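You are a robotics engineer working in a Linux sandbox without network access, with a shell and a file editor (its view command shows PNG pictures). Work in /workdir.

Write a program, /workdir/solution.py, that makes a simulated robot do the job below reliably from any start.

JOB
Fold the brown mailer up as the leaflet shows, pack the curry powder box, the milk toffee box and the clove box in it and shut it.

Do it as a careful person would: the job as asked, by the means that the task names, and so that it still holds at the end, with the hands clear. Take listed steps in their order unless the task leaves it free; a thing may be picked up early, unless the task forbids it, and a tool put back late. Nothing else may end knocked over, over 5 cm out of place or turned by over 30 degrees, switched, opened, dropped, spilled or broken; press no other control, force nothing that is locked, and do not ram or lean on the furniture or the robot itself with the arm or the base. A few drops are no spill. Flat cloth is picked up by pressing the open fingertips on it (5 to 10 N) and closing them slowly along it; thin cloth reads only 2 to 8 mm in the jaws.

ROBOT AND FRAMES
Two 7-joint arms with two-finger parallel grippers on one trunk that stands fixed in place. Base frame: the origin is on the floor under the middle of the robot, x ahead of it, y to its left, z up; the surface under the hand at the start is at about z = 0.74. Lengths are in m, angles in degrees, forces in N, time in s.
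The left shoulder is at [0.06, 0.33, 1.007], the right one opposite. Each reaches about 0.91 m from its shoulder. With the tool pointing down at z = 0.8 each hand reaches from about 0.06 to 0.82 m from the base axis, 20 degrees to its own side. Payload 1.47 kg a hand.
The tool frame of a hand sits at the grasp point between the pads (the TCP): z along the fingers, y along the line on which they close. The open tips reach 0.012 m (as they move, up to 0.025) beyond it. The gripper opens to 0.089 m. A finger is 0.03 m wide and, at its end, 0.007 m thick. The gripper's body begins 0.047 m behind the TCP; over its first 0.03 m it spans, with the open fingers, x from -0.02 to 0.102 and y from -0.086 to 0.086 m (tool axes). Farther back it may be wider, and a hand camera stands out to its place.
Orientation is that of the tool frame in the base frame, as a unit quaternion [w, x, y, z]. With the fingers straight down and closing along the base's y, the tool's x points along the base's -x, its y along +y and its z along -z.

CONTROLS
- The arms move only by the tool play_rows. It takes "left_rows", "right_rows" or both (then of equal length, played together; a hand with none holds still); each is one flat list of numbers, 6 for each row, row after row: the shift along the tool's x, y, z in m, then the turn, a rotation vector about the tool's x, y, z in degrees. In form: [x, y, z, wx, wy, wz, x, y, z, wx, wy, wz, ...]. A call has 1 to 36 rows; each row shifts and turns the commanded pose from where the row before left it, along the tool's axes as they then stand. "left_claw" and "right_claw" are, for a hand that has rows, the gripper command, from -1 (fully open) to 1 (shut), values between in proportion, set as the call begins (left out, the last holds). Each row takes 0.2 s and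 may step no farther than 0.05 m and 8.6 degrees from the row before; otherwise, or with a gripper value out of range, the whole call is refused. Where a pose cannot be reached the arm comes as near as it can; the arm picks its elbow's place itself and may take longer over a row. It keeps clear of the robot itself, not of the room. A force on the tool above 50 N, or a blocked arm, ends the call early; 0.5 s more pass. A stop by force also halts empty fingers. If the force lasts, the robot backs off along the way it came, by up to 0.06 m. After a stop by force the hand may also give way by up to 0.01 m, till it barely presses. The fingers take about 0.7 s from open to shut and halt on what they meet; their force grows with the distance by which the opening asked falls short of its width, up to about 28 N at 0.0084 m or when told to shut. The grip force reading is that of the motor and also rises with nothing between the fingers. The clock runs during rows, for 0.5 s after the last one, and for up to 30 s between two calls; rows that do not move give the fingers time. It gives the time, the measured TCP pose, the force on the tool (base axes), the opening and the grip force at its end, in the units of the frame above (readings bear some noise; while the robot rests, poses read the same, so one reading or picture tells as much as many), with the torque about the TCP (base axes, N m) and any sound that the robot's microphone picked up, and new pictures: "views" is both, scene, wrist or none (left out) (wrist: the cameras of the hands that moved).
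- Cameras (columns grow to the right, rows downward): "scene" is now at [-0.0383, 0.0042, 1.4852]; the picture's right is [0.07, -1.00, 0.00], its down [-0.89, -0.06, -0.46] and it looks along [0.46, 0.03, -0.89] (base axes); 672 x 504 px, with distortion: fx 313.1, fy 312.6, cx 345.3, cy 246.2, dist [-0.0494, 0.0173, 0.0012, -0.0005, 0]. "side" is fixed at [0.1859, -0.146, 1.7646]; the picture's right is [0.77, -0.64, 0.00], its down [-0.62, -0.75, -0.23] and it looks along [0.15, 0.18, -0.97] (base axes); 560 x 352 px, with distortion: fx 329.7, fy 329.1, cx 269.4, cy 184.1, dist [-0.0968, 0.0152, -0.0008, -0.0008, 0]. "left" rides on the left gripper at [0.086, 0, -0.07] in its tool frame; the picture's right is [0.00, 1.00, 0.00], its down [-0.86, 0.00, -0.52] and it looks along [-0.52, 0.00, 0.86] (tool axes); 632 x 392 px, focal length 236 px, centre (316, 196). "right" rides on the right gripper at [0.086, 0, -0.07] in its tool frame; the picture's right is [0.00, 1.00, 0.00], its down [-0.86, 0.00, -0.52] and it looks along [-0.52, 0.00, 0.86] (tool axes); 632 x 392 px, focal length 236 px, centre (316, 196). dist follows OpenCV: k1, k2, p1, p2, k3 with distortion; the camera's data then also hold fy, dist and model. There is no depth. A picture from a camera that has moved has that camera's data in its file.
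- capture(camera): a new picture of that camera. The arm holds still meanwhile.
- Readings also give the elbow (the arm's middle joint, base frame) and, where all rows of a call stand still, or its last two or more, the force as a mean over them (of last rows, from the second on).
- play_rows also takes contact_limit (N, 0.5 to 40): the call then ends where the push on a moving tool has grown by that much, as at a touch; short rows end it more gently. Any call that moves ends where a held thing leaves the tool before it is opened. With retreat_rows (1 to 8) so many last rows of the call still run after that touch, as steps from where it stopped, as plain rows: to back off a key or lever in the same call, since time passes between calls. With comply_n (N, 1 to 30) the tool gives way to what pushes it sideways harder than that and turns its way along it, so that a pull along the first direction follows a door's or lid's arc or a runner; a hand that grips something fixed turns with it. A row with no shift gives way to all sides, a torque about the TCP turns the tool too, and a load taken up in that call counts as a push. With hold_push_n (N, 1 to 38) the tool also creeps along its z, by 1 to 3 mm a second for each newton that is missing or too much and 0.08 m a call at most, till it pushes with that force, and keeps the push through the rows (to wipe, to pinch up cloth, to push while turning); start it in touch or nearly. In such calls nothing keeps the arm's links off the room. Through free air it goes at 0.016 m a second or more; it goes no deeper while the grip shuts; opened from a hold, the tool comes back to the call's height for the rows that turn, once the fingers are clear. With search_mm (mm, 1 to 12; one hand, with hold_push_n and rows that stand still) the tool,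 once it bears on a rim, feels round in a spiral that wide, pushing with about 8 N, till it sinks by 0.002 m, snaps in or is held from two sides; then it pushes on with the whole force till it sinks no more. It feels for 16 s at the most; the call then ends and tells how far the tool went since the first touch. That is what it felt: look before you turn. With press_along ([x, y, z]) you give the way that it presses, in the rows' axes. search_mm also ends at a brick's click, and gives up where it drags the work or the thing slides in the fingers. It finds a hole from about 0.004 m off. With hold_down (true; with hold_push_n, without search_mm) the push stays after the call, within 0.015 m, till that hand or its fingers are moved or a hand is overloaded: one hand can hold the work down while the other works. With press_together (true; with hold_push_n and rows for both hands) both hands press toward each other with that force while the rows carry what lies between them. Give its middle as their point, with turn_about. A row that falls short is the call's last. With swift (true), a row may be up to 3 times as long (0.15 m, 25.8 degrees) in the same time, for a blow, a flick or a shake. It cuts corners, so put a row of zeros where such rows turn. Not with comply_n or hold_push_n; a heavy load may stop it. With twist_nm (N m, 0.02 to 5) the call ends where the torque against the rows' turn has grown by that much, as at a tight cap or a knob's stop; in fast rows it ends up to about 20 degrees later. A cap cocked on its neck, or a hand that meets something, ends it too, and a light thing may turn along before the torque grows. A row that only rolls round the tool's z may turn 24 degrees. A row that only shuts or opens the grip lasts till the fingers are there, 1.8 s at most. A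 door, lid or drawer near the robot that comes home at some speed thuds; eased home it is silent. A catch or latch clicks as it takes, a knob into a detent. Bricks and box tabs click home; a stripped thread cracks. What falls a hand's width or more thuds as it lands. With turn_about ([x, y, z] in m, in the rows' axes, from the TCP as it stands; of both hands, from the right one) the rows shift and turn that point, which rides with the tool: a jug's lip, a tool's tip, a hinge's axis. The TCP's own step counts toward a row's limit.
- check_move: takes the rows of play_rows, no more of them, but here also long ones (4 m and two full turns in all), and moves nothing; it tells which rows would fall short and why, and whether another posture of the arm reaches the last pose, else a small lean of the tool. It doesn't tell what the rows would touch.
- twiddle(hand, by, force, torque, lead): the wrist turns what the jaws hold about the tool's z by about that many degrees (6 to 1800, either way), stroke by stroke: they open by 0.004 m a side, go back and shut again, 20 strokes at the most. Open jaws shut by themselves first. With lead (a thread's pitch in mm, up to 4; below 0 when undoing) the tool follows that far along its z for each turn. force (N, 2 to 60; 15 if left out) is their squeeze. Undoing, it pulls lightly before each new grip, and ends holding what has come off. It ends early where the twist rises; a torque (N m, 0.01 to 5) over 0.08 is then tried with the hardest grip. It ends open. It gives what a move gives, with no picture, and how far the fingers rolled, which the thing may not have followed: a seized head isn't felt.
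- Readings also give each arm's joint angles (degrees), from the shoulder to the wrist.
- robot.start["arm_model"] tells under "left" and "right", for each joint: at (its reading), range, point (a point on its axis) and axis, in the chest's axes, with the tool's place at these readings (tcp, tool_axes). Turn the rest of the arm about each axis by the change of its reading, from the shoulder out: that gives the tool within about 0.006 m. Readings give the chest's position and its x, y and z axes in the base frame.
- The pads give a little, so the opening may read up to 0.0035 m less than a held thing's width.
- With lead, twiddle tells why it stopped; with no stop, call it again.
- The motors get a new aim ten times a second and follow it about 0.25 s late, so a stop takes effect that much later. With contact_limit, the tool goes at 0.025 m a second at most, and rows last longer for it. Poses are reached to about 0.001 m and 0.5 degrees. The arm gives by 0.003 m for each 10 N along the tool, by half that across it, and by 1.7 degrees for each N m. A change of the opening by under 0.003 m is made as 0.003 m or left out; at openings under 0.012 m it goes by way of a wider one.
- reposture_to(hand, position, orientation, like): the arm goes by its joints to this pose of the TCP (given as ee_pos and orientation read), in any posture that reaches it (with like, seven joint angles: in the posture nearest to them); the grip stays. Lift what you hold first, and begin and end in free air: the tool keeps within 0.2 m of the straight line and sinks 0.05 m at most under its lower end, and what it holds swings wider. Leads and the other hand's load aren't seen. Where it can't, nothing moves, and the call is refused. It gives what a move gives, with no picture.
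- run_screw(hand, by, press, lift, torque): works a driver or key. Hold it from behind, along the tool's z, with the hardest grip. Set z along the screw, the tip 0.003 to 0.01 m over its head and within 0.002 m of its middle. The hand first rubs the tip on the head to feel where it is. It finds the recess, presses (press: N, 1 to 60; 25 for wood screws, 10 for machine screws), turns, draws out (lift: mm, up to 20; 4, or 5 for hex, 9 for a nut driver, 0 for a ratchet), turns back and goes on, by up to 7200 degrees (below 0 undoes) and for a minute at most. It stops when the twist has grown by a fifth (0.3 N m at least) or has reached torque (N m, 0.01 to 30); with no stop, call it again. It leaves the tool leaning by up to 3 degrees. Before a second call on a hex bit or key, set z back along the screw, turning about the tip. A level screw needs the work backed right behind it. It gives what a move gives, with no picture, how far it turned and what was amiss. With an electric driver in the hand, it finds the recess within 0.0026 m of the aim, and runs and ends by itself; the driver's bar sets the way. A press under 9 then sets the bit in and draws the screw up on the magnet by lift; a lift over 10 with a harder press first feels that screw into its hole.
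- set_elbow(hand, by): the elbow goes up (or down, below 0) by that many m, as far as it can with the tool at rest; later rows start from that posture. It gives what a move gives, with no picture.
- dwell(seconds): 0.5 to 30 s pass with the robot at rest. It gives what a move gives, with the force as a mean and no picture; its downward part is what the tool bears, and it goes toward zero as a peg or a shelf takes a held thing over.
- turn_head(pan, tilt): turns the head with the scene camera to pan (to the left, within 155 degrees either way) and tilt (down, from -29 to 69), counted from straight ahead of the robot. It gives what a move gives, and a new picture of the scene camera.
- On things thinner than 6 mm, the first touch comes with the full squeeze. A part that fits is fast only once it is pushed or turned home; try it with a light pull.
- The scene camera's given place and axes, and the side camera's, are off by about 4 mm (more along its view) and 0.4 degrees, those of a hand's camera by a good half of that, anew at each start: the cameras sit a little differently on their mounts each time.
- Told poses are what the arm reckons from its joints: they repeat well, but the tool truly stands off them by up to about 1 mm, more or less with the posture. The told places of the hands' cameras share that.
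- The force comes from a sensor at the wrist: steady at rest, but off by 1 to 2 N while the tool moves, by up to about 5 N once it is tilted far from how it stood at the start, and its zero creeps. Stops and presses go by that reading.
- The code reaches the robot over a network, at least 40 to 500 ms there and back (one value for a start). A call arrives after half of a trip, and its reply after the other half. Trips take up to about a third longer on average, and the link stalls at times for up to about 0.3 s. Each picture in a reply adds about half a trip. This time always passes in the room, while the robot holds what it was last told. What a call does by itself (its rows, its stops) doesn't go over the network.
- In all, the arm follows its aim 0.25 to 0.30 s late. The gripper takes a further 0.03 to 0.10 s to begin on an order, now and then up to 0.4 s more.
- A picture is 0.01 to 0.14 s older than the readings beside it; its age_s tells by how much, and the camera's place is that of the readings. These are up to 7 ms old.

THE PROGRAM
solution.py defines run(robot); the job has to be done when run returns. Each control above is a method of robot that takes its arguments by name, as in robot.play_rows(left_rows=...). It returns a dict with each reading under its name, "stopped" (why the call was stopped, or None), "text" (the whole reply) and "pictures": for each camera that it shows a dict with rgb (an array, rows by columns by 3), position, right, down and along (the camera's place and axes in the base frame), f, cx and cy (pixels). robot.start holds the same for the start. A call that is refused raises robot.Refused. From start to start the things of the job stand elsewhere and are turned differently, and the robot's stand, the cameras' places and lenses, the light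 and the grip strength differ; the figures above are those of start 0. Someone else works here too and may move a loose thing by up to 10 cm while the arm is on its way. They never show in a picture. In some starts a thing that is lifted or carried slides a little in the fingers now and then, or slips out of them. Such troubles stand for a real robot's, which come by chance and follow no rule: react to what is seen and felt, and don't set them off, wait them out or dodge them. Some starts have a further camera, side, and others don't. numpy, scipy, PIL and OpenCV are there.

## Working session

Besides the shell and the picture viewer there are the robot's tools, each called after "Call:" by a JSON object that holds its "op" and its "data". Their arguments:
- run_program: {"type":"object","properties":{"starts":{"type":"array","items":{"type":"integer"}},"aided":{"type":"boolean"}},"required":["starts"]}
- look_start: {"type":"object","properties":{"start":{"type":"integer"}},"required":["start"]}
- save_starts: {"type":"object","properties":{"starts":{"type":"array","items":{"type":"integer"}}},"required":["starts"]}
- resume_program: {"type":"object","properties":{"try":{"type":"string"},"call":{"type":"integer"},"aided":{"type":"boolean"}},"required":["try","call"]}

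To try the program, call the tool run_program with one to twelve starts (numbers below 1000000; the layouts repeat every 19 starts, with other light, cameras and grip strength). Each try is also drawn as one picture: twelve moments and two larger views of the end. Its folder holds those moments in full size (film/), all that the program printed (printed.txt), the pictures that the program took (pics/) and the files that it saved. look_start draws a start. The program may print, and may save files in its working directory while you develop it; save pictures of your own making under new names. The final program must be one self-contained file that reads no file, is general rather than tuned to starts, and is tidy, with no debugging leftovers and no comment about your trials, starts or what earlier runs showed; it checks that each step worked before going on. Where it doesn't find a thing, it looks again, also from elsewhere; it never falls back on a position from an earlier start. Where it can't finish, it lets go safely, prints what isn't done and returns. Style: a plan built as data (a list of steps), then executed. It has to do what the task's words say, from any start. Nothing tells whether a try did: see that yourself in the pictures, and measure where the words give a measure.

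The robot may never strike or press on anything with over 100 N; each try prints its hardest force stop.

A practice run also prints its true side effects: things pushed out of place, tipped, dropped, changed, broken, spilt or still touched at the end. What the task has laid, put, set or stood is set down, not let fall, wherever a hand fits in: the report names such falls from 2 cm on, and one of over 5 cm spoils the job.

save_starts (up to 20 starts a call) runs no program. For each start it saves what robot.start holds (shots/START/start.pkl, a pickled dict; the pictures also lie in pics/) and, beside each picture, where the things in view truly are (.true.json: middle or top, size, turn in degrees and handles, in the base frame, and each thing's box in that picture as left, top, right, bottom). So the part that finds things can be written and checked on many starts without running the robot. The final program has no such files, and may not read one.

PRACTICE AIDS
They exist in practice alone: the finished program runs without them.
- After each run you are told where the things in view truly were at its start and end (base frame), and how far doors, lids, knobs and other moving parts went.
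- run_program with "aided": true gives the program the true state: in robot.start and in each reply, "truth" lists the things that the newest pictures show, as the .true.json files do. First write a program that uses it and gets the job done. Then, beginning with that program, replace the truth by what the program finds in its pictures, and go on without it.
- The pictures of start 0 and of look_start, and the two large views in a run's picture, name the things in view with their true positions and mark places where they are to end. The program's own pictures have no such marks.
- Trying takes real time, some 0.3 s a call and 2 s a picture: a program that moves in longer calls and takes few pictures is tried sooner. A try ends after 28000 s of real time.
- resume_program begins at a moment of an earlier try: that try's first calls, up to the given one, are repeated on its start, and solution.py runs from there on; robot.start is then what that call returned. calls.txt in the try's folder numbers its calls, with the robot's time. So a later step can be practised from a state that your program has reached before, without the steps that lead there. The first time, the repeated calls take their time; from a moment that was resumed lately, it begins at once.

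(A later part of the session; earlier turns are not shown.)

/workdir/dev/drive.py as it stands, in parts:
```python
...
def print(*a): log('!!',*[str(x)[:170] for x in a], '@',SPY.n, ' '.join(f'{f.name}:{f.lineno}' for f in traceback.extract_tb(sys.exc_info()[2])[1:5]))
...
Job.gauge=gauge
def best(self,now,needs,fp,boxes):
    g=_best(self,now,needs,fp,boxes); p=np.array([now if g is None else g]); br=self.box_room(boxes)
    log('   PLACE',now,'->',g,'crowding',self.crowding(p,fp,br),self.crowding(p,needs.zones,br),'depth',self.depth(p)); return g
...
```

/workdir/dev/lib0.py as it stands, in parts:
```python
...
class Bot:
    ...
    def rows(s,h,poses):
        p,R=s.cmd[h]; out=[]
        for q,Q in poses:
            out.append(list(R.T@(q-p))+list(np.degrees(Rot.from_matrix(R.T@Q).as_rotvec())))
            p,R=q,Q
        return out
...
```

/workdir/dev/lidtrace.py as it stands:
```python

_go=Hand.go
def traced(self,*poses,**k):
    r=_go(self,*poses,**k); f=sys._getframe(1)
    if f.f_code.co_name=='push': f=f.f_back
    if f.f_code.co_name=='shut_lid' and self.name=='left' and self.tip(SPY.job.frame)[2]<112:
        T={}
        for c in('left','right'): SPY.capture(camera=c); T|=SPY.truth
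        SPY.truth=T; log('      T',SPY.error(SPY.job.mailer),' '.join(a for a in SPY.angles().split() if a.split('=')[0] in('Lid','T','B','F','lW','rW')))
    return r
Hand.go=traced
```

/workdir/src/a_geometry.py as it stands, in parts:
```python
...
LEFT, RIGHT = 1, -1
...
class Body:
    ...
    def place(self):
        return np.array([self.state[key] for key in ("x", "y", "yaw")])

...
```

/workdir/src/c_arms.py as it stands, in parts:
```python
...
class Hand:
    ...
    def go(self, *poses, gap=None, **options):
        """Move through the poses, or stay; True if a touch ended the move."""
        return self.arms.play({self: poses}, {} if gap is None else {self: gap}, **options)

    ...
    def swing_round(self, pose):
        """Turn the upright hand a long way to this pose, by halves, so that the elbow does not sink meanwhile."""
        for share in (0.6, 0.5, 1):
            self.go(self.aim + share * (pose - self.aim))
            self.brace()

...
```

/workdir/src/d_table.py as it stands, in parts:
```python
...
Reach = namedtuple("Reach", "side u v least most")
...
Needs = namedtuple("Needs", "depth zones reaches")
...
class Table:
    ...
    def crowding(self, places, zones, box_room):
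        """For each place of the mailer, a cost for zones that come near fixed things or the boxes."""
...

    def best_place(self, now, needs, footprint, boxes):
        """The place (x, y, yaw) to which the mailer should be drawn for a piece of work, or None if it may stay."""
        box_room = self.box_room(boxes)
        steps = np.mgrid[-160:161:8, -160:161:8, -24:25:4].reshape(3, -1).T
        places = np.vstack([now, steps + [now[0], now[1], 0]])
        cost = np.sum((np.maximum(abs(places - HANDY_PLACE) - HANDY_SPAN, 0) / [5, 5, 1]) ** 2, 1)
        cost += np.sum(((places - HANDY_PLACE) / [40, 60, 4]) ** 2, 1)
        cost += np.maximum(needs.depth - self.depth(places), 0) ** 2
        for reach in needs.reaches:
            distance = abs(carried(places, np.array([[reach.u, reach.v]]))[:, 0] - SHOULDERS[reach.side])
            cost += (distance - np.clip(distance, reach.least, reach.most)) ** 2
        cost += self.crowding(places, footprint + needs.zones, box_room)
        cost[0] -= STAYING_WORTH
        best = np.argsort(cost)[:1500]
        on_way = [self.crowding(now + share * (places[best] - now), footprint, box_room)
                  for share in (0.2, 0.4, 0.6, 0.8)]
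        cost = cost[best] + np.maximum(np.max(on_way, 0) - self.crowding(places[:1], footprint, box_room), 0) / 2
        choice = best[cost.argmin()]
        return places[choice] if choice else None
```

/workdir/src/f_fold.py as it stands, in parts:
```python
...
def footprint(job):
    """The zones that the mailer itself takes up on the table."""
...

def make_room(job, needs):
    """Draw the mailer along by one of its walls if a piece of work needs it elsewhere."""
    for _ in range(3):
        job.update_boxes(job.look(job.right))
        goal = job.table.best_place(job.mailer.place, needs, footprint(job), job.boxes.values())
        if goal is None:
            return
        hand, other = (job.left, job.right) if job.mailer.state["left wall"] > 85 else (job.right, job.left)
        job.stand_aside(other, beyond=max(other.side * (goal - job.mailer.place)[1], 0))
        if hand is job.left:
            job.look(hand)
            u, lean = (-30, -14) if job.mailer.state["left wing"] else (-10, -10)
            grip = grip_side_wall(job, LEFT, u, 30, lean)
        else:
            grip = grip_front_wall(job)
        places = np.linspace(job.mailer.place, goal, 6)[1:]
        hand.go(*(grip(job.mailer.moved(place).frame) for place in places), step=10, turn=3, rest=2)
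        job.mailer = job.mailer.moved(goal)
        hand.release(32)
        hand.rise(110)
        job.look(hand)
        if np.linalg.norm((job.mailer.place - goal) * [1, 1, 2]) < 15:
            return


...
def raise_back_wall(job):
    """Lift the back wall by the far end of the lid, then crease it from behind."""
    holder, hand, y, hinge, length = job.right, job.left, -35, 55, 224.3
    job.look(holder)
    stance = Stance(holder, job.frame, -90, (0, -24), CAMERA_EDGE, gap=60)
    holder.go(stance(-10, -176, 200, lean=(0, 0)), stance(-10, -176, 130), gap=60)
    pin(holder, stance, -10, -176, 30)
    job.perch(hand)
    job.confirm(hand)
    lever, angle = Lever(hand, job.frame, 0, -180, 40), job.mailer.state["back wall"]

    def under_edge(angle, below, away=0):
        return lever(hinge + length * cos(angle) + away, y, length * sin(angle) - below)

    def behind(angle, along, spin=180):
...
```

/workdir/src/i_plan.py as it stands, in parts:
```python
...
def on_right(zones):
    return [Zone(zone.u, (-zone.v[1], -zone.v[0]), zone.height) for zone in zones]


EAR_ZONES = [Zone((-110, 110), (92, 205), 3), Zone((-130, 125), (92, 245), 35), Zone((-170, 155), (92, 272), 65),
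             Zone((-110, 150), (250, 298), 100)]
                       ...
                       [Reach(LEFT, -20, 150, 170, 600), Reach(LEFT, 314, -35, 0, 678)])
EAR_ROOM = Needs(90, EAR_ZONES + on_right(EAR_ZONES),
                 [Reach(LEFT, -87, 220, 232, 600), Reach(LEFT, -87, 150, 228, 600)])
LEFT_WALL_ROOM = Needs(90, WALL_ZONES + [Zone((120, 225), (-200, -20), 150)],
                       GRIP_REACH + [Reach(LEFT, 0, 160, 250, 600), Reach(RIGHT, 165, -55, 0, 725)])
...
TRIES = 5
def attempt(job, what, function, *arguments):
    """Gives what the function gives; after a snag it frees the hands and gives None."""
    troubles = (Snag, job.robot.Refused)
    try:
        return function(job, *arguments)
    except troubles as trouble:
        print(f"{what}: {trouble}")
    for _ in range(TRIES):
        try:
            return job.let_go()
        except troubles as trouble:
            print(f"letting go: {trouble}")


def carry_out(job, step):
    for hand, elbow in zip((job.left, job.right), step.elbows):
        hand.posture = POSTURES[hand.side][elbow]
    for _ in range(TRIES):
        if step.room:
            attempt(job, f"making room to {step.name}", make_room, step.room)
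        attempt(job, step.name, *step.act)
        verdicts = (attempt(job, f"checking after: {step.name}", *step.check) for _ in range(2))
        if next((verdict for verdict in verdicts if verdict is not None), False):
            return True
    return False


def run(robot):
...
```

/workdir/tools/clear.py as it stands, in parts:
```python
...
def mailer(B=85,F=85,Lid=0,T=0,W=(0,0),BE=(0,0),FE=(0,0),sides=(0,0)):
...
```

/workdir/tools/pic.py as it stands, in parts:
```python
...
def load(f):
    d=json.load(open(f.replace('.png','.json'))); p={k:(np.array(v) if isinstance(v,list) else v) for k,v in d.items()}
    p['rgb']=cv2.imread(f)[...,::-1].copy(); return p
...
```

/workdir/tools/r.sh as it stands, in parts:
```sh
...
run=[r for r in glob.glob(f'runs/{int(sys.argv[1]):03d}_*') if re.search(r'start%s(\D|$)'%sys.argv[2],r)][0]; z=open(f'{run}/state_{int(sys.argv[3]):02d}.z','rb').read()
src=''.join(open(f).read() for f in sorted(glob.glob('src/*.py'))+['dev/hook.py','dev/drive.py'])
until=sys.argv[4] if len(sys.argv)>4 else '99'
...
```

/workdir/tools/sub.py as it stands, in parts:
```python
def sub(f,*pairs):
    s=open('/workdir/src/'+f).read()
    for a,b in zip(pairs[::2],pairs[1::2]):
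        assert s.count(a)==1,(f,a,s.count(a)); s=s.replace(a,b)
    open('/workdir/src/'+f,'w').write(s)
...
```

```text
truly, at the start (base frame, m): brown mailer middle [0.331, 0.185, 0.741], turned -84.0 degrees; curry powder box middle [0.589, -0.056, 0.75], turned -118.0 degrees; brown mailer inside top [0.335, 0.186, 0.743], turned -84.0 degrees; milk toffee box middle [0.368, -0.068, 0.749], turned -158.0 degrees; clove box middle [0.468, -0.082, 0.749], turned 108.0 degrees; brown mailer back wall middle [0.418, 0.194, 0.741], turned to -0.0 degrees (shut 90.0, open 0.0); brown mailer left back ear middle [0.405, 0.31, 0.741], turned to 0.0 degrees (shut 90.0, open 0.0); brown mailer lid middle [0.503, 0.202, 0.741], turned to -0.0 degrees (shut 90.0, open 0.0); brown mailer left lid wing middle [0.493, 0.309, 0.741], turned to 0.0 degrees (shut 90.0, open 0.0); brown mailer left outer wall middle [0.319, 0.311, 0.741], turned to -0.0 degrees (shut 90.0, open 0.0); brown mailer right back ear middle [0.428, 0.077, 0.741], turned to 0.0 degrees (shut 90.0, open 0.0); brown mailer left wall top middle [0.316, 0.345, 0.741], turned to 0.0 degrees (shut 90.0, open 0.0); brown mailer right inner wall middle [0.35, -0.007, 0.741], turned to 0.0 degrees (shut 90.0, open 0.0); brown mailer right lid wing middle [0.514, 0.096, 0.741], turned to 0.0 degrees (shut 90.0, open 0.0); brown mailer front wall middle [0.245, 0.177, 0.741], turned to -0.0 degrees (shut 90.0, open 0.0); brown mailer right outer wall middle [0.344, 0.059, 0.741], turned to -0.0 degrees (shut 90.0, open 0.0)
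truly, at the end (base frame, m): brown mailer middle [0.41, 0.198, 0.741], turned -81.0 degrees; curry powder box middle [0.405, 0.253, 0.753], turned 8.0 degrees; brown mailer inside top [0.414, 0.199, 0.743], turned -81.0 degrees; milk toffee box middle [0.42, 0.143, 0.752], turned 10.0 degrees; clove box middle [0.409, 0.198, 0.752], turned 10.0 degrees; brown mailer right wall top middle [0.425, 0.107, 0.803], turned to 83.5 degrees (shut 90.0, open 0.0); brown mailer left wall top middle [0.395, 0.29, 0.803], turned to 84.7 degrees (shut 90.0, open 0.0); brown mailer right lid wing middle [0.424, 0.114, 0.778], turned to 89.0 degrees (shut 90.0, open 0.0); brown mailer left lid wing middle [0.397, 0.281, 0.778], turned to 91.0 degrees (shut 90.0, open 0.0); brown mailer right outer wall middle [0.425, 0.103, 0.772], turned to 89.6 degrees (shut 90.0, open 0.0); brown mailer left outer wall middle [0.395, 0.293, 0.772], turned to 89.6 degrees (shut 90.0, open 0.0); brown mailer right inner wall middle [0.424, 0.11, 0.773], turned to 95.8 degrees (shut 90.0, open 0.0); brown mailer left inner wall middle [0.396, 0.286, 0.773], turned to 94.6 degrees (shut 90.0, open 0.0); brown mailer right front ear middle [0.393, 0.102, 0.771], turned to 89.5 degrees (shut 90.0, open 0.0); brown mailer left front ear middle [0.364, 0.285, 0.771], turned to 89.5 degrees (shut 90.0, open 0.0); brown mailer right back ear middle [0.455, 0.112, 0.77], turned to 89.5 degrees (shut 90.0, open 0.0)
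truly, parts that move: brown mailer back wall turns from 90 (shut) to 0 (open) degrees: -0 at the start, -0 to 146.2 on the way, 91.2 at the end; brown mailer left back ear turns from 90 (shut) to 0 (open) degrees: 0 at the start, -22.2 to 133.5 on the way, 89.5 at the end; brown mailer lid turns from 90 (shut) to 0 (open) degrees: -0 at the start, -1.5 to 91.2 on the way, 91.1 at the end; brown mailer left lid wing turns from 90 (shut) to 0 (open) degrees: 0 at the start, 0 to 155.2 on the way, 91 at the end; brown mailer left outer wall turns from 90 (shut) to 0 (open) degrees: -0 at the start, -0 to 90.4 on the way, 89.6 at the end; brown mailer right back ear turns from 90 (shut) to 0 (open) degrees: 0 at the start, -22.2 to 131.7 on the way, 89.5 at the end; brown mailer left wall top turns from 90 (shut) to 0 (open) degrees: 0 at the start, 0 to 99 on the way, 84.7 at the end; brown mailer right inner wall turns from 90 (shut) to 0 (open) degrees: 0 at the start, 0 to 99.1 on the way, 95.8 at the end
The mailer is folded, packed and shut.

start 123: the program ran to its end; ended at 1459 s after 627 calls; force stops 0; side effects: none; picture: runs/066_start123/film.png
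truly, at the start (base frame, m): brown mailer middle [0.337, 0.163, 0.741], turned -98.0 degrees; curry powder box middle [0.524, -0.062, 0.75], turned 18.0 degrees; brown mailer inside top [0.341, 0.162, 0.743], turned -98.0 degrees; milk toffee box middle [0.406, -0.136, 0.749], turned 9.0 degrees; clove box middle [0.547, -0.166, 0.749], turned -154.0 degrees; brown mailer back wall middle [0.423, 0.151, 0.741], turned to -0.0 degrees (shut 90.0, open 0.0); brown mailer lid middle [0.508, 0.14, 0.741], turned to -0.0 degrees (shut 90.0, open 0.0); brown mailer left back ear middle [0.437, 0.268, 0.741], turned to 0.0 degrees (shut 90.0, open 0.0); brown mailer left lid wing middle [0.523, 0.245, 0.741], turned to 0.0 degrees (shut 90.0, open 0.0); brown mailer right back ear middle [0.406, 0.035, 0.741], turned to 0.0 degrees (shut 90.0, open 0.0); brown mailer left outer wall middle [0.354, 0.288, 0.741], turned to -0.0 degrees (shut 90.0, open 0.0); brown mailer right lid wing middle [0.494, 0.033, 0.741], turned to 0.0 degrees (shut 90.0, open 0.0); brown mailer tuck flap middle [0.589, 0.129, 0.741], turned to -0.0 degrees (shut 90.0, open 0.0); brown mailer left wall top middle [0.358, 0.322, 0.741], turned to 0.0 degrees (shut 90.0, open 0.0); brown mailer right outer wall middle [0.32, 0.037, 0.741], turned to -0.0 degrees (shut 90.0, open 0.0); brown mailer front wall middle [0.251, 0.174, 0.741], turned to 0.0 degrees (shut 90.0, open 0.0)
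truly, at the end (base frame, m): brown mailer middle [0.401, 0.155, 0.741], turned -79.0 degrees; curry powder box middle [0.396, 0.209, 0.753], turned 11.0 degrees; brown mailer inside top [0.405, 0.155, 0.743], turned -79.0 degrees; milk toffee box middle [0.413, 0.104, 0.752], turned 13.0 degrees; clove box middle [0.403, 0.155, 0.752], turned 11.0 degrees; brown mailer left wall top middle [0.383, 0.246, 0.803], turned to 86.2 degrees (shut 90.0, open 0.0); brown mailer right wall top middle [0.419, 0.064, 0.803], turned to 82.1 degrees (shut 90.0, open 0.0); brown mailer left lid wing middle [0.385, 0.238, 0.778], turned to 89.0 degrees (shut 90.0, open 0.0); brown mailer right lid wing middle [0.418, 0.072, 0.778], turned to 90.6 degrees (shut 90.0, open 0.0); brown mailer left outer wall middle [0.383, 0.249, 0.772], turned to 89.6 degrees (shut 90.0, open 0.0); brown mailer right outer wall middle [0.419, 0.06, 0.772], turned to 89.6 degrees (shut 90.0, open 0.0); brown mailer left inner wall middle [0.384, 0.242, 0.773], turned to 93.1 degrees (shut 90.0, open 0.0); brown mailer right inner wall middle [0.418, 0.067, 0.773], turned to 97.1 degrees (shut 90.0, open 0.0); brown mailer left front ear middle [0.352, 0.239, 0.771], turned to 89.5 degrees (shut 90.0, open 0.0); brown mailer right front ear middle [0.387, 0.058, 0.771], turned to 89.5 degrees (shut 90.0, open 0.0); brown mailer left back ear middle [0.414, 0.251, 0.77], turned to 89.5 degrees (shut 90.0, open 0.0)
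truly, parts that move: brown mailer back wall turns from 90 (shut) to 0 (open) degrees: -0 at the start, -0.1 to 146.3 on the way, 91.2 at the end; brown mailer lid turns from 90 (shut) to 0 (open) degrees: -0 at the start, -1 to 91.2 on the way, 91.1 at the end; brown mailer left back ear turns from 90 (shut) to 0 (open) degrees: 0 at the start, -22.7 to 135.9 on the way, 89.5 at the end; brown mailer left lid wing turns from 90 (shut) to 0 (open) degrees: 0 at the start, 0 to 150.6 on the way, 89 at the end; brown mailer right back ear turns from 90 (shut) to 0 (open) degrees: 0 at the start, -22.7 to 132.2 on the way, 89.5 at the end; brown mailer left outer wall turns from 90 (shut) to 0 (open) degrees: -0 at the start, -0 to 90.4 on the way, 89.6 at the end; brown mailer right lid wing turns from 90 (shut) to 0 (open) degrees: 0 at the start, 0 to 154.2 on the way, 90.6 at the end; brown mailer tuck flap turns from 90 (shut) to 0 (open) degrees: -0 at the start, -0.4 to 121.1 on the way, 88.5 at the end
pack the curry powder box: stopped in row 9 (right hand): the held thing left the tool; the commanded pose is now the measured one
The mailer is folded, packed and shut.

start 124: the program ran to its end; ended at 332 s after 159 calls; force stops 0; side effects: none; picture: runs/066_start124/film.png
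truly, at the start (base frame, m): brown mailer middle [0.397, 0.142, 0.741], turned -60.0 degrees; curry powder box middle [0.383, -0.155, 0.75], turned 84.0 degrees; brown mailer inside top [0.4, 0.144, 0.743], turned -60.0 degrees; milk toffee box middle [0.517, -0.117, 0.749], turned 173.0 degrees; clove box middle [0.527, -0.213, 0.749], turned -154.0 degrees; brown mailer back wall middle [0.473, 0.186, 0.741], turned to -0.0 degrees (shut 90.0, open 0.0); brown mailer left back ear middle [0.413, 0.287, 0.741], turned to 0.0 degrees (shut 90.0, open 0.0); brown mailer left outer wall middle [0.334, 0.252, 0.741], turned to -0.0 degrees (shut 90.0, open 0.0); brown mailer lid middle [0.546, 0.228, 0.741], turned to -0.0 degrees (shut 90.0, open 0.0); brown mailer front wall middle [0.322, 0.099, 0.741], turned to 0.0 degrees (shut 90.0, open 0.0); brown mailer left wall top middle [0.317, 0.281, 0.741], turned to 0.0 degrees (shut 90.0, open 0.0); brown mailer left lid wing middle [0.493, 0.321, 0.741], turned to 0.0 degrees (shut 90.0, open 0.0); brown mailer right back ear middle [0.53, 0.083, 0.741], turned to 0.0 degrees (shut 90.0, open 0.0); brown mailer left front ear middle [0.264, 0.201, 0.741], turned to -0.0 degrees (shut 90.0, open 0.0); brown mailer right outer wall middle [0.46, 0.033, 0.741], turned to -0.0 degrees (shut 90.0, open 0.0); brown mailer right inner wall middle [0.494, -0.026, 0.741], turned to 0.0 degrees (shut 90.0, open 0.0)
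truly, at the end (base frame, m): brown mailer middle [0.336, 0.206, 0.742], turned -94.0 degrees; curry powder box middle [0.383, -0.155, 0.75], turned 84.0 degrees; brown mailer inside top [0.34, 0.206, 0.743], turned -94.0 degrees; milk toffee box middle [0.517, -0.117, 0.749], turned 173.0 degrees; clove box middle [0.527, -0.213, 0.749], turned -154.0 degrees; brown mailer right front ear middle [0.265, 0.093, 0.77], turned to -9.3 degrees (shut 90.0, open 0.0); brown mailer right wall top middle [0.325, 0.046, 0.742], turned to -0.0 degrees (shut 90.0, open 0.0); brown mailer right outer wall middle [0.327, 0.08, 0.742], turned to 0.1 degrees (shut 90.0, open 0.0); brown mailer right inner wall middle [0.323, 0.013, 0.742], turned to -0.0 degrees (shut 90.0, open 0.0); brown mailer front wall middle [0.277, 0.21, 0.772], turned to 84.9 degrees (shut 90.0, open 0.0); brown mailer right back ear middle [0.414, 0.083, 0.742], turned to 0.1 degrees (shut 90.0, open 0.0); brown mailer left front ear middle [0.281, 0.327, 0.77], turned to -9.3 degrees (shut 90.0, open 0.0); brown mailer back wall middle [0.423, 0.2, 0.742], turned to -0.0 degrees (shut 90.0, open 0.0); brown mailer left wall top middle [0.347, 0.366, 0.742], turned to -0.0 degrees (shut 90.0, open 0.0); brown mailer left outer wall middle [0.345, 0.332, 0.742], turned to 0.1 degrees (shut 90.0, open 0.0); brown mailer left inner wall middle [0.35, 0.399, 0.742], turned to -0.0 degrees (shut 90.0, open 0.0)
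truly, parts that move: brown mailer back wall turns from 90 (shut) to 0 (open) degrees: -0 at the start, -0 to 5.7 on the way, -0 at the end; brown mailer left back ear turns from 90 (shut) to 0 (open) degrees: 0 at the start, 0 to 0.1 on the way, 0.1 at the end; brown mailer left outer wall turns from 90 (shut) to 0 (open) degrees: -0 at the start, -0 to 1 on the way, 0.1 at the end; brown mailer lid turns from 90 (shut) to 0 (open) degrees: -0 at the start, -0 to -0 on the way, 0 at the end; brown mailer front wall turns from 90 (shut) to 0 (open) degrees: 0 at the start, 0 to 144.4 on the way, 84.9 at the end; brown mailer left wall top turns from 90 (shut) to 0 (open) degrees: 0 at the start, 0 to 0 on the way, -0 at the end; brown mailer left lid wing turns from 90 (shut) to 0 (open) degrees: 0 at the start, 0 to 0 on the way, 0 at the end; brown mailer right back ear turns from 90 (shut) to 0 (open) degrees: 0 at the start, 0 to 0.1 on the way, 0.1 at the end
raise the back wall: the right hand did not get where it was sent
raise the back wall: the right hand did not get where it was sent
raise the back wall: the right hand did not get where it was sent
raise the back wall: the right hand did not get where it was sent
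raise the back wall: the right hand did not get where it was sent
Not done: raise the back wall; fold the right ears in; fold the left ears in; fold and lock the left wall; fold and lock the right wall; pack the curry powder box; pack the milk toffee box; pack the clove box; fold the left wing in; fold the right wing in; fold the flap; shut the lid

start 125: the program ran to its end; ended at 1259 s after 658 calls; force stops 0; side effects: none; picture: runs/066_start125/film.png
truly, at the start (base frame, m): brown mailer middle [0.427, 0.208, 0.741], turned -82.0 degrees; curry powder box middle [0.334, -0.08, 0.75], turned -175.0 degrees; brown mailer inside top [0.431, 0.209, 0.743], turned -82.0 degrees; milk toffee box middle [0.37, -0.202, 0.749], turned 85.0 degrees; clove box middle [0.605, 0.03, 0.749], turned 93.0 degrees; brown mailer right inner wall middle [0.453, 0.016, 0.741], turned to 0.0 degrees (shut 90.0, open 0.0); brown mailer right wall top middle [0.449, 0.049, 0.741], turned to 0.0 degrees (shut 90.0, open 0.0); brown mailer right back ear middle [0.528, 0.103, 0.741], turned to 0.0 degrees (shut 90.0, open 0.0); brown mailer right outer wall middle [0.444, 0.083, 0.741], turned to -0.0 degrees (shut 90.0, open 0.0); brown mailer front wall middle [0.341, 0.197, 0.741], turned to 0.0 degrees (shut 90.0, open 0.0); brown mailer back wall middle [0.514, 0.22, 0.741], turned to -0.0 degrees (shut 90.0, open 0.0); cup lid middle [0.617, -0.3, 0.746], turned 90.0 degrees; brown mailer left outer wall middle [0.41, 0.334, 0.741], turned to -0.0 degrees (shut 90.0, open 0.0); cup lid middle [0.535, -0.322, 0.746], turned 90.0 degrees; brown mailer right front ear middle [0.358, 0.08, 0.741], turned to -0.0 degrees (shut 90.0, open 0.0);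 brown mailer right lid wing middle [0.613, 0.125, 0.741], turned to 0.0 degrees (shut 90.0, open 0.0)
truly, at the end (base frame, m): brown mailer middle [0.396, 0.182, 0.741], turned -90.0 degrees; curry powder box middle [0.398, 0.236, 0.753], turned 180.0 degrees; brown mailer inside top [0.4, 0.182, 0.743], turned -90.0 degrees; milk toffee box middle [0.397, 0.125, 0.752], turned -179.0 degrees; clove box middle [0.395, 0.182, 0.752], turned -180.0 degrees; brown mailer right wall top middle [0.396, 0.089, 0.803], turned to 84.7 degrees (shut 90.0, open 0.0); brown mailer left wall top middle [0.396, 0.275, 0.803], turned to 84.6 degrees (shut 90.0, open 0.0); brown mailer right lid wing middle [0.397, 0.097, 0.778], turned to 89.0 degrees (shut 90.0, open 0.0); brown mailer left lid wing middle [0.396, 0.266, 0.778], turned to 89.9 degrees (shut 90.0, open 0.0); brown mailer right outer wall middle [0.397, 0.086, 0.772], turned to 89.6 degrees (shut 90.0, open 0.0); brown mailer left outer wall middle [0.396, 0.278, 0.772], turned to 89.6 degrees (shut 90.0, open 0.0); brown mailer right inner wall middle [0.396, 0.093, 0.773], turned to 94.6 degrees (shut 90.0, open 0.0); brown mailer left inner wall middle [0.396, 0.271, 0.773], turned to 94.7 degrees (shut 90.0, open 0.0); brown mailer right front ear middle [0.365, 0.089, 0.771], turned to 89.5 degrees (shut 90.0, open 0.0); brown mailer left front ear middle [0.364, 0.274, 0.771], turned to 89.5 degrees (shut 90.0, open 0.0); brown mailer right back ear middle [0.427, 0.089, 0.77], turned to 89.5 degrees (shut 90.0, open 0.0)
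truly, parts that move: brown mailer right inner wall turns from 90 (shut) to 0 (open) degrees: 0 at the start, 0 to 110.4 on the way, 94.6 at the end; brown mailer right wall top turns from 90 (shut) to 0 (open) degrees: 0 at the start, -1 to 98.4 on the way, 84.7 at the end; brown mailer right back ear turns from 90 (shut) to 0 (open) degrees: 0 at the start, -23.3 to 132.2 on the way, 89.5 at the end; brown mailer right outer wall turns from 90 (shut) to 0 (open) degrees: -0 at the start, -1.7 to 90.4 on the way, 89.6 at the end; brown mailer front wall turns from 90 (shut) to 0 (open) degrees: 0 at the start, 0 to 141.8 on the way, 89.2 at the end; brown mailer back wall turns from 90 (shut) to 0 (open) degrees: -0 at the start, -0.1 to 146.5 on the way, 91.2 at the end; brown mailer left outer wall turns from 90 (shut) to 0 (open) degrees: -0 at the start, -0 to 90.4 on the way, 89.6 at the end; brown mailer right front ear turns from 90 (shut) to 0 (open) degrees: -0 at the start, -14.3 to 136.2 on the way, 89.5 at the end
pack the curry powder box: stopped in row 5 (right hand): the force on the tool changed by as much as was asked; the commanded pose now lies on the row's line, as far along as the tool got
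The mailer is folded, packed and shut.
```

```bash
cd /workdir && ls runs/066_start124 && sed -n 88,125p runs/066_start124/calls.txt | cut -c1-260; cat tools/j.py | head -30
```

```text
calls.txt
film
film.png
pics
printed.txt
solution.py
88 198.5 s play_rows
89 199.9 s play_rows
90 202.1 s play_rows
91 203.2 s play_rows
92 204.4 s play_rows
93 206.1 s play_rows
94 211.9 s reposture_to
95 213.5 s play_rows
96 213.7 s capture
97 214.8 s play_rows
98 216.0 s play_rows
99 216.2 s capture
100 216.7 s capture
101 217.5 s capture
102 225.6 s play_rows
103 226.6 s play_rows
104 228.0 s play_rows
105 230.2 s play_rows
106 231.3 s play_rows
107 233.1 s play_rows
108 234.8 s play_rows
109 240.6 s reposture_to
110 243.0 s play_rows
111 243.3 s capture
112 244.4 s play_rows
113 246.4 s play_rows
114 246.6 s capture
115 247.1 s capture
116 247.9 s capture
117 256.0 s play_rows
118 257.1 s play_rows
119 258.6 s play_rows
120 260.7 s play_rows
121 261.9 s play_rows
122 263.1 s play_rows
123 264.7 s play_rows
124 270.5 s reposture_to
125 272.3 s play_rows
import pickle,sys,numpy as np
np.set_printoptions(suppress=True,linewidth=200,precision=0)
T=pickle.load(open(f'/workdir/runs/{sys.argv[1]}/track.pkl','rb')); a,b=int(sys.argv[3]),int(sys.argv[4])
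for n,who,h,p,g,J,e,m in T:
    if h[0]==sys.argv[2] and a<=n<=b: print(n,who[:10],np.round(p).astype(int),'J',np.round(J).astype(int),'e',np.round(e*1000).astype(int))
```

View /workdir/runs/066_start124/film.png

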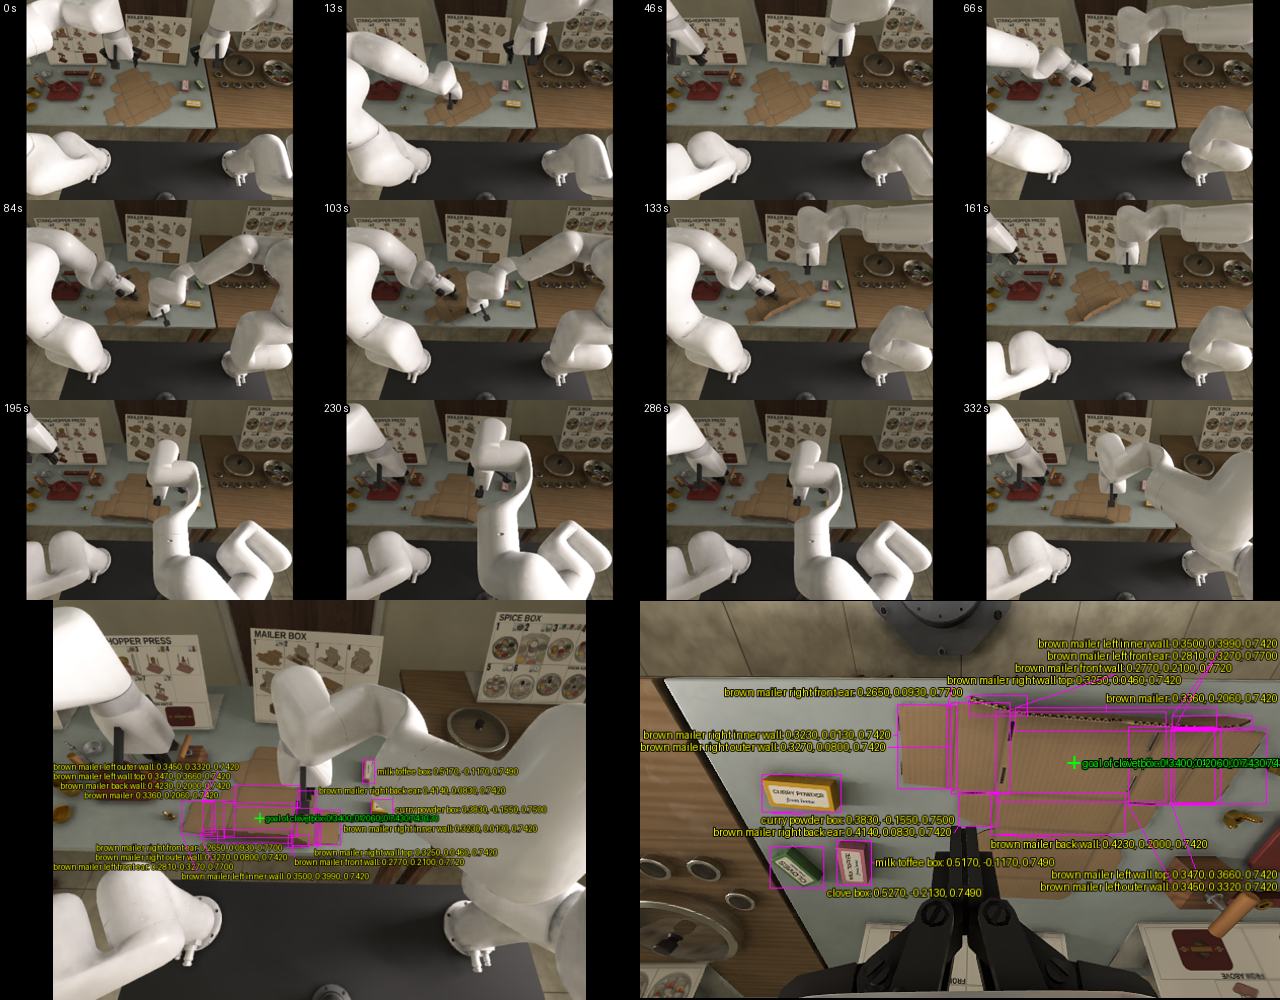

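```bash
cd /workdir && cat > tools/turns.py <<'EOF'
import pickle,sys,glob,numpy as np
np.set_printoptions(suppress=True,linewidth=200,precision=0)
# long turns: consecutive track entries of a hand whose azimuth differs by > 120
import collections
out=collections.defaultdict(list)
for r in sorted(glob.glob(f'/workdir/runs/{sys.argv[1]}_*')):
    T=pickle.load(open(r+'/track.pkl','rb')); R=pickle.load(open(r+'/rows.pkl','rb'))
    stepof={}
    for st,n,h,p,g,m in R: stepof[n]=st
    ns=np.array(sorted(stepof)); last={}
    for n,who,h,p,g,J,e,m in T:
        st=stepof[ns[max(np.searchsorted(ns,n)-1,0)]]
        if h in last and abs(p[3]-last[h][3])>110:
            out[st,h,int(round(last[h][3]/45)*45),int(round(p[3]/45)*45)].append((e[1]*1000,e[2]*1000,*J))
        last[h]=p
for k,v in sorted(out.items()):
    v=np.array(v); print(k,len(v),'ey',v[:,0].min().round(),v[:,0].max().round(),'ez',v[:,1].min().round(),v[:,1].max().round(),'J5',v[:,6].min().round(),v[:,6].max().round(),'J7',v[:,8].min().round(),v[:,8].max().round())
EOF
python3 tools/turns.py 065
```

```text
(0, 'left', 0, -180) 10 ey 441.0 573.0 ez 1153.0 1264.0 J5 -46.0 -19.0 J7 -170.0 -155.0
(0, 'right', 0, 180) 9 ey -538.0 -289.0 ez 1208.0 1302.0 J5 -32.0 16.0 J7 -154.0 -113.0
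(1, 'left', -180, -45) 1 ey 237.0 237.0 ez 1250.0 1250.0 J5 47.0 47.0 J7 -52.0 -52.0
(1, 'left', -180, 0) 9 ey 314.0 379.0 ez 1294.0 1305.0 J5 30.0 51.0 J7 -35.0 -21.0
(1, 'left', -45, -180) 1 ey 491.0 491.0 ez 1257.0 1257.0 J5 -34.0 -34.0 J7 -156.0 -156.0
(1, 'left', 0, -180) 9 ey 474.0 559.0 ez 1151.0 1251.0 J5 -43.0 -16.0 J7 -150.0 -139.0
(2, 'left', -180, 0) 11 ey 255.0 469.0 ez 1211.0 1290.0 J5 -12.0 37.0 J7 12.0 43.0
(2, 'left', 0, -180) 11 ey 507.0 619.0 ez 998.0 1209.0 J5 -52.0 -22.0 J7 -147.0 -128.0
(2, 'right', -90, 180) 11 ey -332.0 -190.0 ez 1250.0 1301.0 J5 8.0 37.0 J7 -149.0 -129.0
(2, 'right', 180, -90) 11 ey -248.0 -87.0 ez 1089.0 1241.0 J5 50.0 83.0 J7 74.0 127.0
(2, 'right', 180, 90) 1 ey -85.0 -85.0 ez 1171.0 1171.0 J5 61.0 61.0 J7 -47.0 -47.0
(3, 'right', -45, 180) 11 ey -324.0 -226.0 ez 1267.0 1303.0 J5 4.0 31.0 J7 -157.0 -129.0
(3, 'right', 180, -45) 1 ey -263.0 -263.0 ez 1065.0 1065.0 J5 67.0 67.0 J7 73.0 73.0
(3, 'right', 180, 0) 10 ey -334.0 -112.0 ez 1132.0 1305.0 J5 21.0 122.0 J7 -82.0 24.0
(4, 'left', -180, -45) 4 ey 578.0 590.0 ez 1127.0 1171.0 J5 -34.0 -30.0 J7 -30.0 -11.0
(4, 'left', -180, 0) 6 ey 563.0 602.0 ez 1099.0 1183.0 J5 -50.0 -16.0 J7 -33.0 -2.0
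(4, 'left', 0, -135) 7 ey 564.0 598.0 ez 1048.0 1140.0 J5 -53.0 -46.0 J7 -115.0 -85.0
(4, 'left', 45, -135) 3 ey 578.0 607.0 ez 1059.0 1118.0 J5 -56.0 -46.0 J7 -96.0 -90.0
(4, 'right', -90, 180) 10 ey -336.0 -237.0 ez 1285.0 1303.0 J5 4.0 8.0 J7 -152.0 -127.0
(4, 'right', 180, 0) 10 ey -280.0 -120.0 ez 1170.0 1268.0 J5 32.0 61.0 J7 -14.0 21.0
(5, 'right', -90, 180) 10 ey -328.0 -263.0 ez 1296.0 1303.0 J5 2.0 7.0 J7 -146.0 -130.0
(5, 'right', 180, 0) 10 ey -169.0 -106.0 ez 1164.0 1234.0 J5 41.0 57.0 J7 -14.0 2.0
(7, 'right', 45, 180) 3 ey -362.0 -253.0 ez 1207.0 1294.0 J5 -69.0 -9.0 J7 -126.0 -86.0
(7, 'right', 180, 45) 3 ey -412.0 -345.0 ez 1278.0 1283.0 J5 -27.0 -21.0 J7 -9.0 -3.0
(8, 'right', 0, 180) 1 ey -347.0 -347.0 ez 1221.0 1221.0 J5 -66.0 -66.0 J7 -94.0 -94.0
(8, 'right', 45, 180) 1 ey -376.0 -376.0 ez 1243.0 1243.0 J5 -65.0 -65.0 J7 -84.0 -84.0
(8, 'right', 180, 0) 1 ey -316.0 -316.0 ez 1290.0 1290.0 J5 -11.0 -11.0 J7 27.0 27.0
(8, 'right', 180, 45) 1 ey -406.0 -406.0 ez 1279.0 1279.0 J5 -26.0 -26.0 J7 9.0 9.0
(9, 'right', 45, 180) 5 ey -426.0 -353.0 ez 1238.0 1278.0 J5 -66.0 -39.0 J7 -100.0 -84.0
(9, 'right', 180, 45) 5 ey -459.0 -382.0 ez 1275.0 1294.0 J5 -22.0 -17.0 J7 -1.0 31.0
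(10, 'right', -90, 180) 10 ey -478.0 -362.0 ez 1192.0 1217.0 J5 -50.0 -46.0 J7 -103.0 -98.0
(10, 'right', 180, -90) 10 ey -304.0 -155.0 ez 1233.0 1301.0 J5 -25.0 28.0 J7 113.0 144.0
(13, 'right', -90, 180) 10 ey -476.0 -361.0 ez 1192.0 1219.0 J5 -50.0 -46.0 J7 -102.0 -98.0
(13, 'right', 180, 0) 5 ey -386.0 -316.0 ez 1298.0 1301.0 J5 -13.0 -6.0 J7 30.0 34.0
(13, 'right', 180, 45) 5 ey -346.0 -294.0 ez 1288.0 1301.0 J5 -10.0 -2.0 J7 21.0 30.0
```

```bash
cd /workdir && python3 tools/j.py 065_start29 r 190 236; echo; python3 tools/j.py 065_start26 r 180 215 | grep -v "^.* go" | head -24
```

```text
199 traced [ 373 -105  905    3  -39  -29] J [ -6 -38  57 163 122  18 -61] e [ -92 -271 1256]
200 traced [380 -66 799   3 -39 -29] J [-44 -42 100 155 156  31 -80] e [ -50 -153 1220]
201 traced [387 -36 775   3 -39 -29] J [-51 -47 110 149 160  31 -78] e [ -45 -125 1195]
202 traced [329  48 770 -42 -25 -38] J [-68 -25 128 142 157  25 -42] e [  41 -172 1259]
203 fold_ear [329  48 770 -42 -25 -38] J [-68 -25 128 142 157  25 -42] e [  41 -172 1259]
204 traced [329 -13 771 -35 -28 -30] J [-58 -23 117 148 161  19 -56] e [  26 -188 1266]
205 traced [292 -66 851 -35 -28 -30] J [ 14 -23  50 161 143   6 -39] e [ -31 -312 1290]
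206 traced [288 -35 920 -48 -11 -12] J [105  -1 -50 124 175 -41 -74] e [  92 -292 1301]
207 traced [288 -35 920 -48 -11 -12] J [104  -1 -50 124 176 -41 -74] e [  92 -292 1300]
208 traced [275 -50 988 -48 -11 -12] J [104 -11 -42 120 166 -53 -64] e [  99 -340 1302]
209 traced [ 275  -50 1033  -48  -11  -12] J [104 -12 -41 114 166 -60 -64] e [  99 -344 1302]
210 traced [ 287  -17 1036  -48    0   -1] J [176 -35 -91  95 144 -85 -44] e [ 232 -290 1247]
211 traced [ 335 -143 1084  -48   -1   -1] J [144 -37 -71 100 145 -92 -57] e [ 222 -387 1250]
213 traced [ 286  -14 1035  180    0    0] J [ -12  -32   53  122   26   81 -149] e [ -59 -262 1271]
221 traced [ 288  -16 1036  180    0    0] J [ -12  -32   52  122   26   81 -149] e [ -58 -262 1272]
222 traced [286 -16 965 180   0   0] J [ -12  -31   58  132   28   69 -150] e [ -56 -259 1272]
224 traced [305 -26 916  78   0   0] J [-33 -49  72 134  48  74 -65] e [ -89 -174 1212]
226 traced [287 -16 966  78   0   0] J [-29 -50  65 130  45  81 -62] e [-102 -188 1212]
227 traced [ 337 -143 1085   78    0    0] J [-32 -44  43 122  29  94 -75] e [ -72 -206 1243]
229 traced [287 -16 964 180   0   0] J [ -12  -31   58  132   28   69 -149] e [ -56 -260 1272]

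180 traced [361 -56 967 -98  -7 -11] J [-30 -45  59 138  51  67 100] e [ -81 -196 1232]
182 traced [406  14 857 -97  -6 -11] J [-64 -19 108 132  39  35 113] e [  58 -209 1279]
183 traced [406  14 807 -97  -7 -11] J [-76 -25 121 132  51  31 104] e [  67 -174 1260]
184 traced [406  14 779 -97  -7 -11] J [-80 -29 127 131  58  29  98] e [  73 -156 1248]
185 traced [406  15 770 -97  -6 -11] J [-82 -30 129 131  60  28  97] e [  76 -149 1243]
186 traced [407  15 769 -98  -7 -11] J [-82 -31 129 130  61  29  97] e [  76 -148 1242]
204 traced [407  13 838 -98  -7 -11] J [-69 -22 113 132  44  34 109] e [  59 -194 1272]
205 traced [376 -87 964 -98   0   0] J [-30 -29  59 130  27  67 113] e [ -20 -233 1277]
206 traced [376 -86 965 180   0   0] J [  14  -14   22  131    6   62 -147] e [  31 -318 1303]
212 traced [378 -86 965 180   0   0] J [  14  -14   22  131    6   62 -147] e [  32 -317 1303]
213 traced [ 418 -210 1085  180    0    0] J [   9  -20    8  117    3   82 -164] e [   9 -331 1300]
215 traced [379 -87 965 180   0   0] J [ -17  -20   50  130   17   65 -156] e [   6 -271 1294]
```

```bash
cd /workdir && cat > /tmp/s.py <<'EOF'
import pickle,sys,glob,numpy as np
np.set_printoptions(suppress=True,linewidth=200,precision=0)
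rows=[]
for r in sorted(glob.glob('/workdir/runs/06[35]_*')):
    try: T=pickle.load(open(r+'/track.pkl','rb')); R=pickle.load(open(r+'/rows.pkl','rb'))
    except: continue
    ns=[n for st,n,h,p,g,m in R if st==3]
    if not ns: continue
    E=[t for t in T if t[2]=='right' and min(ns)<=t[0]<=max(ns) and np.hypot(*t[3][4:])>12 and t[3][4]<-8]
    if not E: continue
    m=E[0][7]; J=np.array([t[5] for t in E]); c=m[0]+1j*m[1]
    d=lambda u,v:abs(c+np.exp(1j*np.radians(m[2]))*(u+1j*v)-(60-330j))
    rows.append((round(d(-57,-200)),round(d(60,-200)),r[-7:],m.round(),J[:,3].max().round(),J[:,4].max().round(),J[:,5].min().round(),round(1000*max(t[6][1] for t in E))))
for x in sorted(rows,key=lambda x:x[0]): print(*x)
EOF
python3 /tmp/s.py; python3 - <<'EOF'
import pickle
d=pickle.load(open('/workdir/shots/0/start.pkl','rb'))
print([j['range'] for j in d['arm_model']['right']['joints']] if 'joints' in d['arm_model']['right'] else d['arm_model']['right'].keys())
EOF
```

```text
317 391 start39 [344. 105.  -8.] 162.0 176.0 -46.0 -158
328 386 start29 [337. 128. -12.] 163.0 176.0 -60.0 -125
331 393 start29 [348. 125. -12.] 161.0 162.0 -53.0 -128
339 432 start26 [419.  58.  -8.] 155.0 150.0 -44.0 -107
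342 435 start26 [425.  57.  -8.] 154.0 151.0 -43.0 -103
342 432 start31 [384.  96.  -4.] 155.0 154.0 -43.0 -107
355 456 start34 [435.  49.  -4.] 148.0 154.0 -42.0 -259
356 456 start34 [436.  49.  -4.] 152.0 137.0 -51.0 -109
359 458 start38 [400.  90.   0.] 150.0 138.0 -48.0 -97
359 414 start40 [349. 157. -12.] 157.0 167.0 -42.0 -108
361 459 start38 [398.  95.   1.] 151.0 139.0 -51.0 -112
363 429 start43 [349. 160.  -8.] 158.0 150.0 12.0 -92
365 444 start28 [364. 145.  -4.] 160.0 148.0 35.0 -73
371 423 start44 [343. 175. -12.] 173.0 24.0 -53.0 -161
389 470 start32 [391. 155.  -4.] 154.0 145.0 26.0 -68
391 472 start32 [393. 155.  -4.] 153.0 145.0 26.0 -67
408 493 start23 [388. 175.   0.] 149.0 143.0 20.0 -68
412 483 start27 [363. 206.  -4.] 151.0 145.0 29.0 -71
412 496 start36 [384. 183.   0.] 148.0 143.0 21.0 -67
415 486 start27 [368. 206.  -4.] 151.0 145.0 31.0 -69
419 512 start42 [391. 177.   4.] 152.0 139.0 8.0 -76
436 528 start41 [437. 167.  -0.] 144.0 139.0 26.0 -63
dict_keys(['at', 'range', 'point', 'axis', 'slides', 'tcp', 'tool_axes'])
```

```bash
cd /workdir && cat > /tmp/e.py <<'EOF'
exec(open('tools/sub.py').read())
sub('f_fold.py','''    holder.go(stance(-10, -176, 200, lean=(0, 0)), stance(-10, -176, 130), gap=60)
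''','''    holder.swing_round(stance(-10, -176, 200, lean=(0, 0)))
    holder.go(stance(-10, -176, 130), gap=60)
''','''def make_room(job, needs):''','''def make_room(job, needs, shunned):''',
'''needs, footprint(job), job.boxes.values())''','''needs, footprint(job), job.boxes.values(), shunned)''')
sub('d_table.py','''    def best_place(self, now, needs, footprint, boxes):''','''    def best_place(self, now, needs, footprint, boxes, shunned):''',
'''        cost += self.crowding(places, footprint + needs.zones, box_room)
''','''        for place in shunned:
            cost += 100 * (np.linalg.norm((places - place) * [1, 1, 2], axis=1) < 35)
        cost += self.crowding(places, footprint + needs.zones, box_room)
''')
sub('i_plan.py','''    for _ in range(TRIES):
        if step.room:
            attempt(job, f"making room to {step.name}", make_room, step.room)
''','''    failed_at = []
    for _ in range(TRIES):
        if step.room:
            attempt(job, f"making room to {step.name}", make_room, step.room, failed_at[1:])
''','''            return True
    return False
''','''            return True
        failed_at.append(job.mailer.place)
    return False
''','''def carry_out(job, step):
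''','''def carry_out(job, step):
    """Try a step until its check holds. Once it has failed twice, it is tried with the mailer in another place."""
''','''EAR_ROOM = Needs(90, EAR_ZONES + on_right(EAR_ZONES),
                 [Reach(LEFT, -87, 220, 232, 600), Reach(LEFT, -87, 150, 228, 600)])
''','''EAR_ROOM = Needs(90, EAR_ZONES + on_right(EAR_ZONES),
                 [Reach(LEFT, -87, 220, 232, 600), Reach(LEFT, -87, 150, 228, 600), Reach(RIGHT, -57, -200, 342, 600)])
''')
s=open('dev/drive.py').read().replace('def best(self,now,needs,fp,boxes):','def best(self,now,needs,fp,boxes,sh):').replace('_best(self,now,needs,fp,boxes)','_best(self,now,needs,fp,boxes,sh)'); open('dev/drive.py','w').write(s)
EOF
python3 /tmp/e.py && sh tools/b.sh && python3 tools/lint.py && sh tools/b.sh dev/hook.py dev/drive.py dev/lidtrace.py; grep -n best_place tools/*.py | head
```

```text
unused def run
unused in __init__ {'image'}
[] 0 1696
```

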